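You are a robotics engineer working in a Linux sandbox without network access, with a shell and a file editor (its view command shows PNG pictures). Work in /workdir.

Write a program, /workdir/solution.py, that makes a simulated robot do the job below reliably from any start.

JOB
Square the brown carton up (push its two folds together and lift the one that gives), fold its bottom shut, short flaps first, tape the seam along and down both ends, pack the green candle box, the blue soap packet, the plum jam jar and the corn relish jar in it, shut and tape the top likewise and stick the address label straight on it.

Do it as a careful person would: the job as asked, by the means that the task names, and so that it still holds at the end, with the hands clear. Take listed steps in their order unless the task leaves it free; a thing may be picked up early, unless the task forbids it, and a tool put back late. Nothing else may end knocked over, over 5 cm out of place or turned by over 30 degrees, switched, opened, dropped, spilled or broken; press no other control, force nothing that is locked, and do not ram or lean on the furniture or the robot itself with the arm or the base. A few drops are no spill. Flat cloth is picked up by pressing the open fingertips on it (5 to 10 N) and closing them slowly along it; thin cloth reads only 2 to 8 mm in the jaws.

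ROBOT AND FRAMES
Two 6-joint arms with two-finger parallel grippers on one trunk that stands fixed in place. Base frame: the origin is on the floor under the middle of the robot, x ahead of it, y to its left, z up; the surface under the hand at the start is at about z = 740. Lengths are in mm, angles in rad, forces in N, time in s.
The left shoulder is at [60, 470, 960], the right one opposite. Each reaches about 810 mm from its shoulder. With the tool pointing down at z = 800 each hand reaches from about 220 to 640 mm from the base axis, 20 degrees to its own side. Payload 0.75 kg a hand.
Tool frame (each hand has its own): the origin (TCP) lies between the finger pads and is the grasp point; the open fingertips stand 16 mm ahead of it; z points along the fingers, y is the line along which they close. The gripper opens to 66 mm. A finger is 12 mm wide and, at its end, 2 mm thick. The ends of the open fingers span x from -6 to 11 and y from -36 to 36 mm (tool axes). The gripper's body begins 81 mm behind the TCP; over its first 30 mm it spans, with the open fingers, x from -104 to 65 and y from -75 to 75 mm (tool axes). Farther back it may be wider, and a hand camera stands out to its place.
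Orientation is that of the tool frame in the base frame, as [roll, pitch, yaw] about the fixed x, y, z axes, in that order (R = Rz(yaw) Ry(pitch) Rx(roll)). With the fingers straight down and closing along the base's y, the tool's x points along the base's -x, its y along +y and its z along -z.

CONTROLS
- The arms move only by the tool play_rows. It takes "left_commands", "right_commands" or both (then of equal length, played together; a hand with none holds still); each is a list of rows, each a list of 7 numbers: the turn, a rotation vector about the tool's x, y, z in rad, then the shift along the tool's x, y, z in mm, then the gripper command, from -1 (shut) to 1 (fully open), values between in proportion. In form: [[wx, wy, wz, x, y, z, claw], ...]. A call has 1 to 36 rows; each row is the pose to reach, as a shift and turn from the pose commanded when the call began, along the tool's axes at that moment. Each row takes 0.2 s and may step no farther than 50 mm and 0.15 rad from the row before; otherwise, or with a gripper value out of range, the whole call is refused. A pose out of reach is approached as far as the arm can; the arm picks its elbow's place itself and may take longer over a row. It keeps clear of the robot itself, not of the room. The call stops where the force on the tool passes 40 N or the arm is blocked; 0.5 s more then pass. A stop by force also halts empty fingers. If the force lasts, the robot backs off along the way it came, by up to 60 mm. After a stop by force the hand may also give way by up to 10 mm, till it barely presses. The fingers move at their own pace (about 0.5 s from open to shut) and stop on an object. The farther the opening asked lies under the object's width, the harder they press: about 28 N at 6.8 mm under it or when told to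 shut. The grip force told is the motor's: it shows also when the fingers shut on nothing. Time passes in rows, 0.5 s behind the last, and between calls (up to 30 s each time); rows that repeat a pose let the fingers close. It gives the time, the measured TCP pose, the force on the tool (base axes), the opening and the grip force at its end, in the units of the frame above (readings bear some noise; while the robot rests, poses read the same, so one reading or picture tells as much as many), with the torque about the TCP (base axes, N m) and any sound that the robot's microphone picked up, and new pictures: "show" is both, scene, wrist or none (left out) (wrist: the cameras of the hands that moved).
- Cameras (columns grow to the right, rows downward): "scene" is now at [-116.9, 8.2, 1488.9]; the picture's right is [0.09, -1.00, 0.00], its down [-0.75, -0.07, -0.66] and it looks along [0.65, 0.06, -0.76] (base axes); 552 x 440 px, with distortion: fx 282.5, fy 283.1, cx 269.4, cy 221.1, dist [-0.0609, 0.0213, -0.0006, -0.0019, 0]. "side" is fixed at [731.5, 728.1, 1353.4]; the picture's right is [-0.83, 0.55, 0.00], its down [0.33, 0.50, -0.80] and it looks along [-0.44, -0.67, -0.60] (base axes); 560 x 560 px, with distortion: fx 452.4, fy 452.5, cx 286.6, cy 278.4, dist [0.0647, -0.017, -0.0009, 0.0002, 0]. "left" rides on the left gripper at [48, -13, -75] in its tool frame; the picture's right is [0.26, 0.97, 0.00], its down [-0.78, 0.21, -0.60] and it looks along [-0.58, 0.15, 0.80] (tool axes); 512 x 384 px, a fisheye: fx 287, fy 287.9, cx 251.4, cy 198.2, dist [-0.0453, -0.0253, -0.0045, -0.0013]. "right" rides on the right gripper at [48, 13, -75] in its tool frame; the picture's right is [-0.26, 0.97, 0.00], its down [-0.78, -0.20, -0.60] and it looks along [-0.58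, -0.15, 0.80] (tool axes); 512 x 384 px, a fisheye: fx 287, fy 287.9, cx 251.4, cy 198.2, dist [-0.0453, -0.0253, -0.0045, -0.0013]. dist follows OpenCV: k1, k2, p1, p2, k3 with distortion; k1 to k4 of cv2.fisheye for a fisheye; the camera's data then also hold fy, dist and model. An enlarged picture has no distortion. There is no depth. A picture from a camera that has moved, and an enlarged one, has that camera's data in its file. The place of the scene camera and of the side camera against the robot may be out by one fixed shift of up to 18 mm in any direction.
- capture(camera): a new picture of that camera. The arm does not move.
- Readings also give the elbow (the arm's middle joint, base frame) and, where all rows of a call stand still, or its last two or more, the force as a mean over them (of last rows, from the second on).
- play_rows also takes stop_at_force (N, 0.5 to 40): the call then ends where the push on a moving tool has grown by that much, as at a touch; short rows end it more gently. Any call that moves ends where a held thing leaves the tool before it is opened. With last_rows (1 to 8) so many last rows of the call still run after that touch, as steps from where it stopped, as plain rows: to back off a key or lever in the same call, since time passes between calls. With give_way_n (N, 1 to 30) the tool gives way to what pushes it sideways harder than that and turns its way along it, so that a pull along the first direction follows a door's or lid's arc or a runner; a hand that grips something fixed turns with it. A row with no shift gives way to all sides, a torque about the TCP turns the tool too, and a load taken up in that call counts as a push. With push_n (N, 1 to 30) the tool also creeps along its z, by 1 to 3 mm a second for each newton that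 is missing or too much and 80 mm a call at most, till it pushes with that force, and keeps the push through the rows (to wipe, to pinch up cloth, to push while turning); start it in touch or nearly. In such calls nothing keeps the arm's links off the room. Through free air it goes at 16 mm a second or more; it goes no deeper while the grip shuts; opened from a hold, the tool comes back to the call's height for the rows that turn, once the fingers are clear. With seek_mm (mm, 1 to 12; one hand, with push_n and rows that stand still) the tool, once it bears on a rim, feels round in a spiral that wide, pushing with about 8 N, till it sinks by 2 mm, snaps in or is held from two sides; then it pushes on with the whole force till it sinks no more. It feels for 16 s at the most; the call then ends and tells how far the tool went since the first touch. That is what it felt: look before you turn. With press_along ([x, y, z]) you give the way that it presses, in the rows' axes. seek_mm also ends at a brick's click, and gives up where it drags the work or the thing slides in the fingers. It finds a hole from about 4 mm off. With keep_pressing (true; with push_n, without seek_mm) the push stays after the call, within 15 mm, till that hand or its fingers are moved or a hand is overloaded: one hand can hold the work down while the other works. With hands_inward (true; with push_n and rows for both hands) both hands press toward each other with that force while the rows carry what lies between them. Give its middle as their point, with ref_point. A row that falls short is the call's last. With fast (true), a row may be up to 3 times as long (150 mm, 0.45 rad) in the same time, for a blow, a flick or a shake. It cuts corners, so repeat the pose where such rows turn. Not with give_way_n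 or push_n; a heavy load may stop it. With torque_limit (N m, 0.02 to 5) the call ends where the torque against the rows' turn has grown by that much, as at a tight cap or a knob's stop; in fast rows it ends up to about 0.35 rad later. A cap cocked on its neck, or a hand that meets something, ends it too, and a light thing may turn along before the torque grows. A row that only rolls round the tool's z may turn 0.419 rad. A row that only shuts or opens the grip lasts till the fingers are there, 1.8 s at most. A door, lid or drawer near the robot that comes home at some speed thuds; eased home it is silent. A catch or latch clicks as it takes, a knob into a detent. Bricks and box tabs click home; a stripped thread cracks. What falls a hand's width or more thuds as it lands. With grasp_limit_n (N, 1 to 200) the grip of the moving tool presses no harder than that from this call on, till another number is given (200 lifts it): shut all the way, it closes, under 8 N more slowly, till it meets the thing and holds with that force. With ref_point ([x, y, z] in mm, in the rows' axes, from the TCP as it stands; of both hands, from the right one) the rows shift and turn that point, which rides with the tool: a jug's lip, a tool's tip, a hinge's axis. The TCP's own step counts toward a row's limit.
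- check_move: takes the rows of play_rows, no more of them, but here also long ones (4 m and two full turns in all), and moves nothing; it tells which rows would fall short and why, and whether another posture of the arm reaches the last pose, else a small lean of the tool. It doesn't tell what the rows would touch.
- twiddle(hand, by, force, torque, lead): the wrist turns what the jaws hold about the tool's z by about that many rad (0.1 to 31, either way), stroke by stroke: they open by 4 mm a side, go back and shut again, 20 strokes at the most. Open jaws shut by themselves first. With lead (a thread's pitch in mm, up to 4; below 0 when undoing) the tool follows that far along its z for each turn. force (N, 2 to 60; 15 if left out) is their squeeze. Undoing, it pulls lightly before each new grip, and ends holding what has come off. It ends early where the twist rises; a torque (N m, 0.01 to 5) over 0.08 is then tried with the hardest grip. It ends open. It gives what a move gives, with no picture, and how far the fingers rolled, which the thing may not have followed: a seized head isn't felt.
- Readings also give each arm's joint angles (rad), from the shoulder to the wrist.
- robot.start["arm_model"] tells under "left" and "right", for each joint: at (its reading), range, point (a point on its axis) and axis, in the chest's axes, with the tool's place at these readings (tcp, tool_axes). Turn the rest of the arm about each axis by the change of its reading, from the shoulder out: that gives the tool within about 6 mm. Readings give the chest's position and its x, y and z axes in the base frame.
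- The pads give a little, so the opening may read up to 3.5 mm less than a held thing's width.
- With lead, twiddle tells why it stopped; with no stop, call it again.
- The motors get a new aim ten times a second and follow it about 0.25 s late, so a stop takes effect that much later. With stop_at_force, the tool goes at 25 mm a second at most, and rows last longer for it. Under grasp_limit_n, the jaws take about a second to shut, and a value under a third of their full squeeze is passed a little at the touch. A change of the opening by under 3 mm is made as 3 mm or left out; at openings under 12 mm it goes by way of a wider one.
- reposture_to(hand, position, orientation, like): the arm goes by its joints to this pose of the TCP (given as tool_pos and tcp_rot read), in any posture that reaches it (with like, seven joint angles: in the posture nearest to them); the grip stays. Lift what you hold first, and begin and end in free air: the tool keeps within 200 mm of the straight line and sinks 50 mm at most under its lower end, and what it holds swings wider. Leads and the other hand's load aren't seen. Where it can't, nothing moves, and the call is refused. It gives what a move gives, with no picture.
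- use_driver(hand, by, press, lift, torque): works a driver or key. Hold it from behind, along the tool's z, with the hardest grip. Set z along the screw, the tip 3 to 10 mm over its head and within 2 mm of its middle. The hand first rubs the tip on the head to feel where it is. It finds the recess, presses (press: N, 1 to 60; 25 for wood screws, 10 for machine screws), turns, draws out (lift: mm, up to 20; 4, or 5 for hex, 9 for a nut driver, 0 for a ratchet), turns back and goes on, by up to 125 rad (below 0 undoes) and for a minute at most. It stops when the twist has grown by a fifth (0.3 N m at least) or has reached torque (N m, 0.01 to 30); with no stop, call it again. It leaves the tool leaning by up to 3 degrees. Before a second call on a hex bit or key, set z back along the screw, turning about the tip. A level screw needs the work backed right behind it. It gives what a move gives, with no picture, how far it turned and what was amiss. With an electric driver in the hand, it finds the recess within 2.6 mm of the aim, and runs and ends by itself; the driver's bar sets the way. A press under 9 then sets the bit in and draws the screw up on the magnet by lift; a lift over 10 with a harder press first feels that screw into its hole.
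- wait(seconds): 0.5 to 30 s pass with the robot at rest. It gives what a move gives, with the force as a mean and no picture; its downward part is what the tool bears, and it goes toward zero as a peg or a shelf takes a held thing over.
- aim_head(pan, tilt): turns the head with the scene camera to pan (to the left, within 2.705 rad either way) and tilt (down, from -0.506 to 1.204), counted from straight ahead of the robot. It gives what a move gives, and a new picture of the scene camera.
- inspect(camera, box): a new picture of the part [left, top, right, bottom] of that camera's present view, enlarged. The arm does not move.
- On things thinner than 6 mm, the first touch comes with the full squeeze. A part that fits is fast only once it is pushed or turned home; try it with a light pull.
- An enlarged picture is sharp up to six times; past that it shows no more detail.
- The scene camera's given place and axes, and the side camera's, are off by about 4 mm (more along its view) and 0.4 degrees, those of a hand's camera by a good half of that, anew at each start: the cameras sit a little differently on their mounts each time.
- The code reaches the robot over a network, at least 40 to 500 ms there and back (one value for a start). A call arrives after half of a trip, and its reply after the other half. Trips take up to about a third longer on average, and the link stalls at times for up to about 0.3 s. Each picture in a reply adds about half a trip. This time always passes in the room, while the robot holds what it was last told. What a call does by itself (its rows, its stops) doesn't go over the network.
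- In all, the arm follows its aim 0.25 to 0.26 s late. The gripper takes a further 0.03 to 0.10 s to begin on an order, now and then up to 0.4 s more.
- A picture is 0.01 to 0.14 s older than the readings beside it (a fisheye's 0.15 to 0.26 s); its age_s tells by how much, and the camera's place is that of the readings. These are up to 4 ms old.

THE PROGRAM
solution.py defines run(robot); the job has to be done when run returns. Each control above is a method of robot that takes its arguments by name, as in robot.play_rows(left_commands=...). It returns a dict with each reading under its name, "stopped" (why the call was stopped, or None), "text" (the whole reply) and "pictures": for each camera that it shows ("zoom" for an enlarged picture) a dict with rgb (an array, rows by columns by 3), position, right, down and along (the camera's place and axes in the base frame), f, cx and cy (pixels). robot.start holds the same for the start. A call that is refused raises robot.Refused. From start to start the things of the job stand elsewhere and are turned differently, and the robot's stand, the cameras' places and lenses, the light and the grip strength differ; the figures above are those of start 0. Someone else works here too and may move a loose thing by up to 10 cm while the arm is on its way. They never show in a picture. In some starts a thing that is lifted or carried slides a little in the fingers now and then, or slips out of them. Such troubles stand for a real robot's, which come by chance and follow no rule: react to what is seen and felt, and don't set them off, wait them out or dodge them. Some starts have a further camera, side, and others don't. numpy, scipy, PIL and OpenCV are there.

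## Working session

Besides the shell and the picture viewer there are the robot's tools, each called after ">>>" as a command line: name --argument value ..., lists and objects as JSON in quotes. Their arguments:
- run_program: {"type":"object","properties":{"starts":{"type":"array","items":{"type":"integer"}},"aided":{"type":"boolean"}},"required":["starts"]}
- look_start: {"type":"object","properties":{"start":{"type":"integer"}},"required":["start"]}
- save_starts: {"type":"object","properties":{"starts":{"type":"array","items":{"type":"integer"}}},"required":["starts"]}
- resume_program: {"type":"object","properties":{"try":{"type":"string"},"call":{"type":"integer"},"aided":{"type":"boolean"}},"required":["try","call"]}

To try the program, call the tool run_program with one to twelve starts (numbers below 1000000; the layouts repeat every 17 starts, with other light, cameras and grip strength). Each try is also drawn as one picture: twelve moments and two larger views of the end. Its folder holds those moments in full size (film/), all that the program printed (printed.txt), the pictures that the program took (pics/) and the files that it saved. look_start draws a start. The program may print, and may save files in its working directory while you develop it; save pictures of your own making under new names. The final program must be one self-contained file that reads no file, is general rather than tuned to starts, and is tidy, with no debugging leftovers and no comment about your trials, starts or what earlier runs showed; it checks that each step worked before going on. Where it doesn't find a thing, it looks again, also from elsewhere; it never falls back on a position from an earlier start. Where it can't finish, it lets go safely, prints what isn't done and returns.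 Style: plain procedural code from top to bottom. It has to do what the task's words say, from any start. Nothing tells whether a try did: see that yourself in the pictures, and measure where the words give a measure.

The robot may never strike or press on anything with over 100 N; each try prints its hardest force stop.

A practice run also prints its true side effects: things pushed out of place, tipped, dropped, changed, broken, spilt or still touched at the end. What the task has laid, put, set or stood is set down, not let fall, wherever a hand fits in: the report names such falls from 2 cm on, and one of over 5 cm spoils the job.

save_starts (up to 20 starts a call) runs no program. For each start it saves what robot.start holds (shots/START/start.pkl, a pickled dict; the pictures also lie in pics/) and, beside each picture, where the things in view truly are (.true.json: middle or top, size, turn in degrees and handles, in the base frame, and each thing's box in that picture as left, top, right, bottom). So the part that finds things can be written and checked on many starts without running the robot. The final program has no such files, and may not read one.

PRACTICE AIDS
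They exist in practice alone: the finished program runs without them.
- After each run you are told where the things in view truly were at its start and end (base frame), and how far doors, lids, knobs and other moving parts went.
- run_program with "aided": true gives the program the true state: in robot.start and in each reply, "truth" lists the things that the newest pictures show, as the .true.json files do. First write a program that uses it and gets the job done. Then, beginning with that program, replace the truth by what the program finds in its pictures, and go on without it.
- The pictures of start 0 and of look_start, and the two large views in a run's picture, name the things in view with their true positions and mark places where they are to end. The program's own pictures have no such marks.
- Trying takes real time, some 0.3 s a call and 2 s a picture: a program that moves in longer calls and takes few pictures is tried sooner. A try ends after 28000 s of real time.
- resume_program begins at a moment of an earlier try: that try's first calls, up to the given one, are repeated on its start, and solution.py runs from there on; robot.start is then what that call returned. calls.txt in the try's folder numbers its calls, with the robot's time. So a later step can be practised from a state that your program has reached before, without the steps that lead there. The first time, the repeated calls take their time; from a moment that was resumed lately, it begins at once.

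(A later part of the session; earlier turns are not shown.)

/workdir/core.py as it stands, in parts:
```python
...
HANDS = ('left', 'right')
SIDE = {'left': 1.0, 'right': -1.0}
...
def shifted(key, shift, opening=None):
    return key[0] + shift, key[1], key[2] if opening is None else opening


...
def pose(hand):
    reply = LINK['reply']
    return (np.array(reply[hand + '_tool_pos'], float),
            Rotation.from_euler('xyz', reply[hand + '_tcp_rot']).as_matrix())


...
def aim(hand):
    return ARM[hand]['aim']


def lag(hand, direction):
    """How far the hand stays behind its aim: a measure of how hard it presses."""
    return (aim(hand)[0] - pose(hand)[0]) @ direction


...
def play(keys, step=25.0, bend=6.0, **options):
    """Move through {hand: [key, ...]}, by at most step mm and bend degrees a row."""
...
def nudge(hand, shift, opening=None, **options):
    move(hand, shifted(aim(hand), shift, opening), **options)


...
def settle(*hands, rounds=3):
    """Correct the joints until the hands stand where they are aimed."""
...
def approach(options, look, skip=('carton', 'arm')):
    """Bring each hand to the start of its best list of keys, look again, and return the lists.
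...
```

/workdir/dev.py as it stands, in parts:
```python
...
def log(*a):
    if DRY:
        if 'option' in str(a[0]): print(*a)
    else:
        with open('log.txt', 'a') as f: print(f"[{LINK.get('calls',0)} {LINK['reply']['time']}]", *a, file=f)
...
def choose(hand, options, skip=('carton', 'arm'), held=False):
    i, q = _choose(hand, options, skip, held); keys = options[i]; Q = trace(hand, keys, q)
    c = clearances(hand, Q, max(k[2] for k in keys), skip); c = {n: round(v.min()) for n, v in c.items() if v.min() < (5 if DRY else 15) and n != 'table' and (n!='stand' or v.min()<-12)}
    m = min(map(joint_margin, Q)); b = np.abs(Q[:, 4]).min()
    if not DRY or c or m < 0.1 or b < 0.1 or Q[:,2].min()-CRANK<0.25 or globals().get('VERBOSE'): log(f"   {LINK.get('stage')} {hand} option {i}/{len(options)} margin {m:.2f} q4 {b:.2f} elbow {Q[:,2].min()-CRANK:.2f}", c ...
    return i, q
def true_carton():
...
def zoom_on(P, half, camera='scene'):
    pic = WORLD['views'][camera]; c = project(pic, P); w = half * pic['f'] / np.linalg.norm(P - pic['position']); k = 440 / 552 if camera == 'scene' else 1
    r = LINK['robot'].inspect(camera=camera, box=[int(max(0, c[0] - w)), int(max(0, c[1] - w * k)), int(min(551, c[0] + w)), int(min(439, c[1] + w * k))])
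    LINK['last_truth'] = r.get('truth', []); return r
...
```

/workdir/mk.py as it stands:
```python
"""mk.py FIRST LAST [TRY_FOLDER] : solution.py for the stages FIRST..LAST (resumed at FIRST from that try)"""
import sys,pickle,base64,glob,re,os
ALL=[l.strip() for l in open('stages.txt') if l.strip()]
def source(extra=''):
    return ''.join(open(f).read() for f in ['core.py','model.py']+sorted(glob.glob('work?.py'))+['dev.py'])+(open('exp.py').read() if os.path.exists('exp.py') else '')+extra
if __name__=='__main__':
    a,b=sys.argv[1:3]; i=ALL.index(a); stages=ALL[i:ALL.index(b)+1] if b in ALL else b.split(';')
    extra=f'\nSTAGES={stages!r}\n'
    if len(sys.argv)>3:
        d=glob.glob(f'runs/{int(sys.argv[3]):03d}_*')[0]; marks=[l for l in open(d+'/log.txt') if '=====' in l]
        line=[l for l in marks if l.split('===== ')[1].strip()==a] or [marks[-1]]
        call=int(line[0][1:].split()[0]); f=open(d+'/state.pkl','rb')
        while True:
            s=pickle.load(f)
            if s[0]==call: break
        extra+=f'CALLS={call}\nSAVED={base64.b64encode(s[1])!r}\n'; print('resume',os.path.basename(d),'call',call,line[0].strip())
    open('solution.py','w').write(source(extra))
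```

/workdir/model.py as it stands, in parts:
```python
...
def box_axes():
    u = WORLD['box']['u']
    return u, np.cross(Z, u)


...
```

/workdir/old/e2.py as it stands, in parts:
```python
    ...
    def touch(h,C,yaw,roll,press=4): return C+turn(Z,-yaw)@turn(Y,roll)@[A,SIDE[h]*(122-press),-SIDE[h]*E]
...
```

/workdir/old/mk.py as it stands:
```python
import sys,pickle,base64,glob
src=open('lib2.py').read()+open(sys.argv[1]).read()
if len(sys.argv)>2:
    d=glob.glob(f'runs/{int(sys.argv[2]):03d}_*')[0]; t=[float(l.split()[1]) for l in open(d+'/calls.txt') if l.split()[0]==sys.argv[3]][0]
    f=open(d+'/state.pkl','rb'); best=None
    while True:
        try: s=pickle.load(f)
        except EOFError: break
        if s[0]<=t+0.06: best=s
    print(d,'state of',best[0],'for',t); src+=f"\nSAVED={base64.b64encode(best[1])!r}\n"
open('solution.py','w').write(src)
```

View /workdir/tmp/m.png

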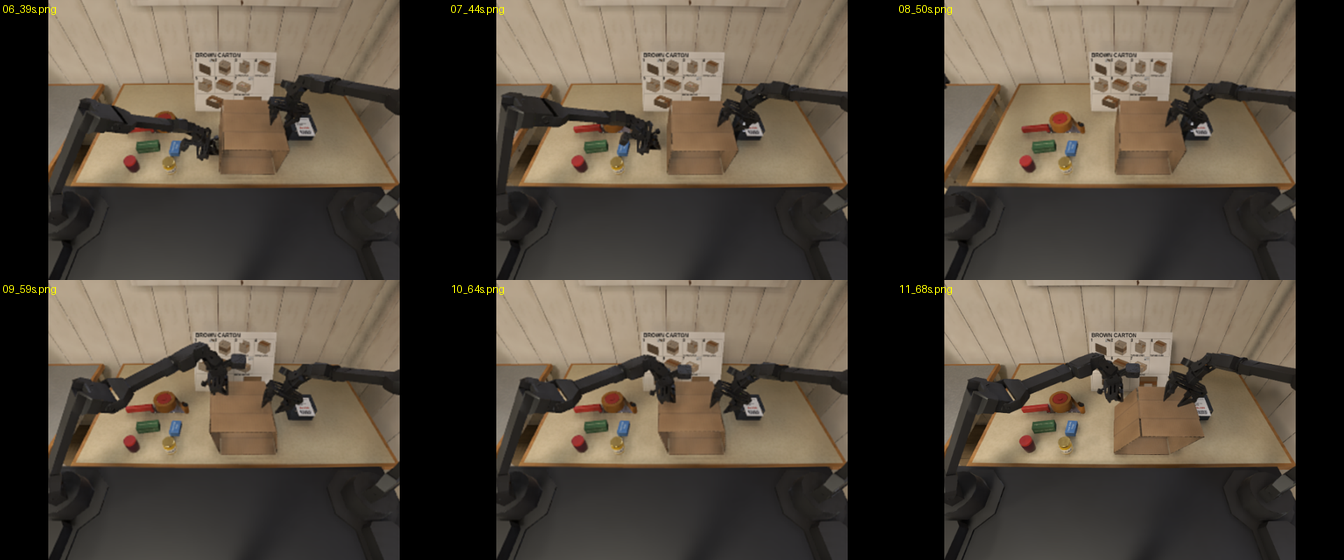

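```bash
cd /workdir; export OMP_NUM_THREADS=1; cat > exp.py <<'E'

def probe():
    rise = np.r_[2, 8:89:4]
    def path(hand, walls, way):
        keys = (left_fold_keys if hand == 'left' else right_fold_keys)(walls, *way)
        out = 24 * SIDE[hand] * box_axes()[0]
        return [shifted(keys[0], out + 50 * Z), shifted(keys[0], out + 8 * Z), keys[0], *keys]
    def best(hand, ways, walls):
        return ways[choose(hand, [path(hand, walls, way) for way in ways])[0]]
    walls = [2, 8, 30, 60, 88, 91, 128]
    rights = [(0.4, offset, flip) for offset in (0, 20, -20, 40) for flip in (1, -1)]
    offset = best('right', rights, walls)[1]
    left = best('left', [(share, swing, tilt, across) for swing in (0, -20, 20) for tilt in (0, 20, 35)
                         for share in (0.8, 0.4, 0) for across in (0, 35, -25) if abs(across - offset) < 50], [2, 30, 55, 70, 88])
    right = best('right', [(left[0], offset, flip) for flip in (1, -1)], walls)
    log('ways', left, right)
    keys = approach({'left': lambda: [path('left', rise, left)], 'right': lambda: [path('right', rise, right)]}, look_at_carton)
    u, fix = box_axes()[0], {}
    def follow(first, last, step, out=0, up=0):
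        play({h: [shifted(key, fix.get(h, 0) + out * SIDE[h] * u + up * Z) for key in k[first:last]] for h, k in keys.items()}, step=step)
        (p, A), (q, B) = pose('left'), pose('right')
        return np.linalg.norm(p + A @ [11, 0, 16] - q - B @ [2, -28 * right[2], 16])
    def tipz(h):
        p, A = pose(h); return round((p + A @ ([-6, 0, 16] if h == 'left' else [2, -28 * right[2], 16]))[2] - 740, 1)
    follow(3, 4, 20, 24, 8); settle(*HANDS); touch = {}
    for h in HANDS:
        seq = []
        for i in range(14):
            nudge(h, -3 * Z); seq.append((tipz(h), round(lag(h, -Z), 1)))
            if lag(h, -Z) > 10: break
            if lag(h, -Z) > 4.5 and h not in touch: touch[h] = (pose(h)[0] - keys[h][3][0])[2]
        touch.setdefault(h, (pose(h)[0] - keys[h][3][0])[2]); log(h, ' '.join(f'{a}/{b}' for a, b in seq), 'touch', round(touch[h], 1))
    for height, more in ((3, 0), (3, 7), (6, 0), (6, 7), (8, 0), (10, 0), (12, 0), (14, 0)):
        fix.update(left=Z * (touch['left'] - 0.5), right=Z * (touch['right'] + height))
        follow(3, 4, 8, 22, 5); follow(3, 4, 5, 22)
        span = follow(3, 4, 5, -more); z = tipz('left'), tipz('right'); lags = [round(lag(h, -SIDE[h] * u), 1) for h in HANDS]
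        now = follow(4, 6, 8, -more); zoom_on(aim('right')[0], 200)
        log(f'h {height} more {more} z {z} lags {lags} span {span:.1f} {now:.1f}', [w for w in true_carton()[3].split() if w[:2] in ('bw', 'ti')])
        follow(3, 4, 8, 6)
E
python3 mk.py survey 'survey;probe'
```

```text
(no output)
```

>>> run_program --starts '[1,7]' --aided true

```text
start 1: the program ran to its end; ended at 108 s after 79 calls; force stops 0; side effects: none; picture: runs/069_start1/film.png
truly, at the start (base frame, mm): brown carton middle [415.0, 105.0, 742.0], turned -90.0 degrees; green candle box middle [333.0, 484.0, 760.0], turned -99.0 degrees; brown carton inside top [370.0, 105.0, 828.0], turned -90.0 degrees; blue soap packet middle [410.0, 298.0, 755.0], turned -4.0 degrees; plum jam jar middle [335.0, 375.0, 773.0], turned 77.0 degrees; corn relish jar middle [324.0, 295.0, 773.0], turned -175.0 degrees; address label middle [495.0, -300.0, 815.0], turned -90.0 degrees; brown carton back bottom flap middle [321.0, -65.0, 752.0], turned to 0.0 degrees (shut 90.0, open 0.0); brown carton back wall middle [415.0, -65.0, 752.0], turned to 178.0 degrees (shut 90.0, open 0.0); brown carton front bottom flap middle [321.0, 105.0, 742.0], turned to 0.0 degrees (shut 90.0, open 0.0); brown carton left bottom flap middle [325.0, 140.0, 749.0], turned to 0.0 degrees (shut 90.0, open 0.0); brown carton back top flap middle [509.0, -65.0, 752.0], turned to 0.0 degrees (shut 90.0, open 0.0); brown carton left wall middle [415.0, 140.0, 749.0], turned to 2.0 degrees (shut 90.0, open 0.0); brown carton front top flap middle [509.0, 105.0, 742.0], turned to 0.0 degrees (shut 90.0, open 0.0); brown carton left top flap middle [505.0, 140.0, 749.0], turned to 0.0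 degrees (shut 90.0, open 0.0); red tape gun middle [550.0, 406.0, 769.0], turned -82.0 degrees
truly, at the end (base frame, mm): brown carton middle [406.0, 92.0, 742.0], turned -92.0 degrees; green candle box middle [333.0, 484.0, 760.0], turned -99.0 degrees; brown carton inside top [362.0, 94.0, 828.0], turned -92.0 degrees; blue soap packet middle [410.0, 299.0, 755.0], turned -3.0 degrees; plum jam jar middle [335.0, 375.0, 773.0], turned 77.0 degrees; corn relish jar middle [324.0, 295.0, 773.0], turned -175.0 degrees; address label middle [495.0, -300.0, 815.0], turned -90.0 degrees; brown carton back wall middle [401.0, -77.0, 752.0], turned to 178.0 degrees (shut 90.0, open 0.0); brown carton left wall middle [407.0, 127.0, 749.0], turned to 2.0 degrees (shut 90.0, open 0.0); brown carton back bottom flap middle [307.0, -74.0, 752.0], turned to 0.1 degrees (shut 90.0, open 0.0); brown carton back top flap middle [494.0, -81.0, 752.0], turned to 0.1 degrees (shut 90.0, open 0.0); brown carton left top flap middle [497.0, 124.0, 749.0], turned to 0.1 degrees (shut 90.0, open 0.0); brown carton left bottom flap middle [318.0, 130.0, 749.0], turned to 0.1 degrees (shut 90.0, open 0.0); brown carton front top flap middle [500.0, 89.0, 742.0], turned to 0.2 degrees (shut 90.0, open 0.0); brown carton front bottom flap middle [313.0, 95.0, 742.0], turned to 0.2 degrees (shut 90.0, open 0.0); label feeder middle [521.0, -300.0, 777.0], turned -90.0 degrees
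truly, parts that move: brown carton back bottom flap turns from 90 (shut) to 0 (open) degrees: 0 at the start, 0 to 0.1 on the way, 0.1 at the end; brown carton back wall turns from 90 (shut) to 0 (open) degrees: 178 at the start, 168.3 to 178 on the way, 178 at the end; brown carton front bottom flap turns from 90 (shut) to 0 (open) degrees: 0 at the start, 0 to 0.3 on the way, 0.2 at the end; brown carton left bottom flap turns from 90 (shut) to 0 (open) degrees: 0 at the start, 0 to 0.1 on the way, 0.1 at the end; brown carton back top flap turns from 90 (shut) to 0 (open) degrees: 0 at the start, 0 to 0.1 on the way, 0.1 at the end; brown carton left wall turns from 90 (shut) to 0 (open) degrees: 2 at the start, 2 to 11.7 on the way, 2 at the end; brown carton front top flap turns from 90 (shut) to 0 (open) degrees: 0 at the start, 0 to 0.2 on the way, 0.2 at the end; brown carton left top flap turns from 90 (shut) to 0 (open) degrees: 0 at the start, 0 to 0.1 on the way, 0.1 at the end
done 107.7

start 7: the program ran to its end; ended at 43 s after 35 calls; force stops 1, the hardest at 40 N; side effects: farm carton back is still touched; picture: runs/069_start7/film.png
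truly, at the start (base frame, mm): brown carton middle [403.0, 64.0, 742.0], turned -90.0 degrees; green candle box middle [413.0, 453.0, 760.0], turned -109.0 degrees; brown carton inside top [358.0, 64.0, 828.0], turned -90.0 degrees; blue soap packet middle [441.0, 319.0, 755.0], turned -40.0 degrees; plum jam jar middle [288.0, 420.0, 773.0], turned -90.0 degrees; corn relish jar middle [305.0, 323.0, 773.0], turned -60.0 degrees; address label middle [471.0, -297.0, 815.0], turned -98.0 degrees; brown carton back bottom flap middle [307.0, -105.0, 752.0], turned to 0.0 degrees (shut 90.0, open 0.0); brown carton front bottom flap middle [309.0, 65.0, 742.0], turned to 0.0 degrees (shut 90.0, open 0.0); brown carton left bottom flap middle [313.0, 100.0, 749.0], turned to 0.0 degrees (shut 90.0, open 0.0); brown carton back wall middle [401.0, -106.0, 752.0], turned to 178.0 degrees (shut 90.0, open 0.0); brown carton right bottom flap middle [311.0, -140.0, 745.0], turned to -0.0 degrees (shut 90.0, open 0.0); brown carton left wall middle [403.0, 99.0, 749.0], turned to 2.0 degrees (shut 90.0, open 0.0); brown carton back top flap middle [495.0, -107.0, 752.0], turned to 0.0 degrees (shut 90.0, open 0.0); red tape gun middle [586.0, 428.0, 769.0], turned -95.0 degrees; brown carton front top flap middle [496.0, 63.0, 742.0], turned to 0.0 degrees (shut 90.0, open 0.0)
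truly, at the end (base frame, mm): brown carton middle [402.0, 64.0, 743.0], turned -90.0 degrees; green candle box middle [413.0, 453.0, 760.0], turned -109.0 degrees; brown carton inside top [358.0, 63.0, 830.0], turned -90.0 degrees; blue soap packet middle [441.0, 319.0, 755.0], turned -40.0 degrees; plum jam jar middle [288.0, 420.0, 773.0], turned -90.0 degrees; corn relish jar middle [305.0, 323.0, 773.0], turned -60.0 degrees; address label middle [471.0, -297.0, 815.0], turned -98.0 degrees; brown carton right wall middle [401.0, -141.0, 743.0], turned to 2.0 degrees (shut 90.0, open 0.0); brown carton right bottom flap middle [311.0, -141.0, 743.0], turned to -0.0 degrees (shut 90.0, open 0.0); brown carton left wall middle [403.0, 99.0, 751.0], turned to 2.0 degrees (shut 90.0, open 0.0); brown carton back wall middle [401.0, -106.0, 751.0], turned to 178.0 degrees (shut 90.0, open 0.0); brown carton back bottom flap middle [307.0, -106.0, 751.0], turned to 0.0 degrees (shut 90.0, open 0.0); brown carton left top flap middle [493.0, 98.0, 751.0], turned to 0.0 degrees (shut 90.0, open 0.0); brown carton left bottom flap middle [313.0, 99.0, 751.0], turned to 0.0 degrees (shut 90.0, open 0.0); label feeder middle [497.0, -300.0, 777.0], turned -98.0 degrees; brown carton front top flap middle [496.0, 63.0, 743.0], turned to -0.0 degrees (shut 90.0, open 0.0)
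truly, parts that move: brown carton back bottom flap turns from 90 (shut) to 0 (open) degrees: 0 at the start, 0 to 0 on the way, 0 at the end; brown carton front bottom flap turns from 90 (shut) to 0 (open) degrees: 0 at the start, 0 to 0 on the way, 0 at the end; brown carton left bottom flap turns from 90 (shut) to 0 (open) degrees: 0 at the start, 0 to 0 on the way, 0 at the end; brown carton back wall turns from 90 (shut) to 0 (open) degrees: 178 at the start, 178 to 178 on the way, 178 at the end; brown carton right bottom flap turns from 90 (shut) to 0 (open) degrees: -0 at the start, -0 to -0 on the way, -0 at the end; brown carton left wall turns from 90 (shut) to 0 (open) degrees: 2 at the start, 2 to 2 on the way, 2 at the end; brown carton back top flap turns from 90 (shut) to 0 (open) degrees: 0 at the start, 0 to 0 on the way, 0 at the end; brown carton front top flap turns from 90 (shut) to 0 (open) degrees: 0 at the start, 0 to 0 on the way, -0 at the end
TROUBLE in probe stopped in row 1 (right hand): the force on the tool passed its limit at 40 N (the readings are from after the stop); the commanded pose is now the measured one ['probe:1142', 'nudge:265', 'move:261', 'play:254']
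```

```bash
cd /workdir; for s in 1 7; do echo "-- $s"; cut -c1-220 runs/069_start$s/log.txt | grep -v option | sed 's/np.float64//g'; done
```

```text
-- 1
[0 0.0] ===== survey
[5 7.1] ===== probe
[5 7.1] ways (0.8, 0, 0, 0) (0.8, 20, 1)
[8 19.1] look [415.   20.1] yaw 90 wall 2 (off [0.  0.1] 0 2) tilt=0 z=[740.0, 743.0] bbf=0 btf=0 bw=178 fbf=0 ftf=0 lbf=0 ltf=0 lw=2 rbf=-0
[20 31.9] left 4.5/-0.1 2.3/0.7 0.1/1.5 -1.1/3.3 -1.7/5.7 -1.8/8.6 -1.7/11.7 touch -1.3
[30 41.8] right 15.7/0.2 12.2/-0.3 9.5/-0.0 5.6/-1.0 2.5/-1.0 0.4/-0.1 0.3/2.8 0.3/5.8 0.1/8.7 0.1/11.7 touch -10.2
[35 47.8] h 3 more 0 z ((-1.7), (1.2)) lags [(13.4), (13.0)] span 412.8 412.2 ['tilt=3', 'bw=178']
[41 55.9] h 3 more 7 z ((-1.8), (0.9)) lags [(19.9), (19.8)] span 412.4 411.7 ['tilt=3', 'bw=178']
[47 64.6] h 6 more 0 z ((-1.6), (3.5)) lags [(13.2), (13.2)] span 412.8 412.7 ['tilt=4', 'bw=178']
[53 73.2] h 6 more 7 z ((-1.8), (2.1)) lags [(20.6), (19.0)] span 412.3 411.8 ['tilt=4', 'bw=178']
[59 81.8] h 8 more 0 z ((-0.9), (7.5)) lags [(13.6), (12.9)] span 412.8 411.5 ['tilt=0', 'bw=169']
[65 89.7] h 10 more 0 z ((-1.7), (8.4)) lags [(14.1), (12.6)] span 413.0 411.2 ['tilt=0', 'bw=168']
[71 97.5] h 12 more 0 z ((-1.7), (10.1)) lags [(13.3), (13.7)] span 413.3 411.3 ['tilt=0', 'bw=168']
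[77 105.7] h 14 more 0 z ((-0.3), (15.1)) lags [(1.7), (0.6)] span 388.0 384.7 ['tilt=0', 'bw=178']
[78 107.7] ===== end
[79 107.7] END tilt=0 z=[740.0, 743.0] bbf=0 btf=0 bw=178 fbf=0 ftf=0 lbf=0 ltf=0 lw=2
-- 7
[0 0.0] ===== survey
[5 7.3] ===== probe
[5 7.3] ways (0.8, 0, 0, 0) (0.8, 40, 1)
[8 18.5] look [403.  -20.9] yaw 90 wall 2 (off [0.  0.1] 0 2) tilt=0 z=[740.0, 743.0] bbf=0 btf=0 bw=178 ftf=0 lbf=0 ltf=0 lw=2 rbf=-0
[24 33.6] left 6.8/2.2 3.7/2.1 1.4/2.8 -1.6/2.8 -3.8/3.6 -3.7/6.7 -3.9/9.5 -4.0/12.4 touch -3.3
[34 41.6] !! ['stopped in row 1 (right hand): the force on the tool passed its limit at 40 N (the readings are from after the stop); the commanded pose is now the measured one']
[34 42.8] TROUBLE stopped in row 1 (right hand): the force on the tool passed its limit at 40 N (the readings are from after the stop); the commanded pose is now the measured one
[35 42.8] END tilt=1 z=[740.0, 747.0] bbf=0 bw=178 ftf=-0 lbf=0 ltf=0 lw=2 rbf=-0 rw=2
```

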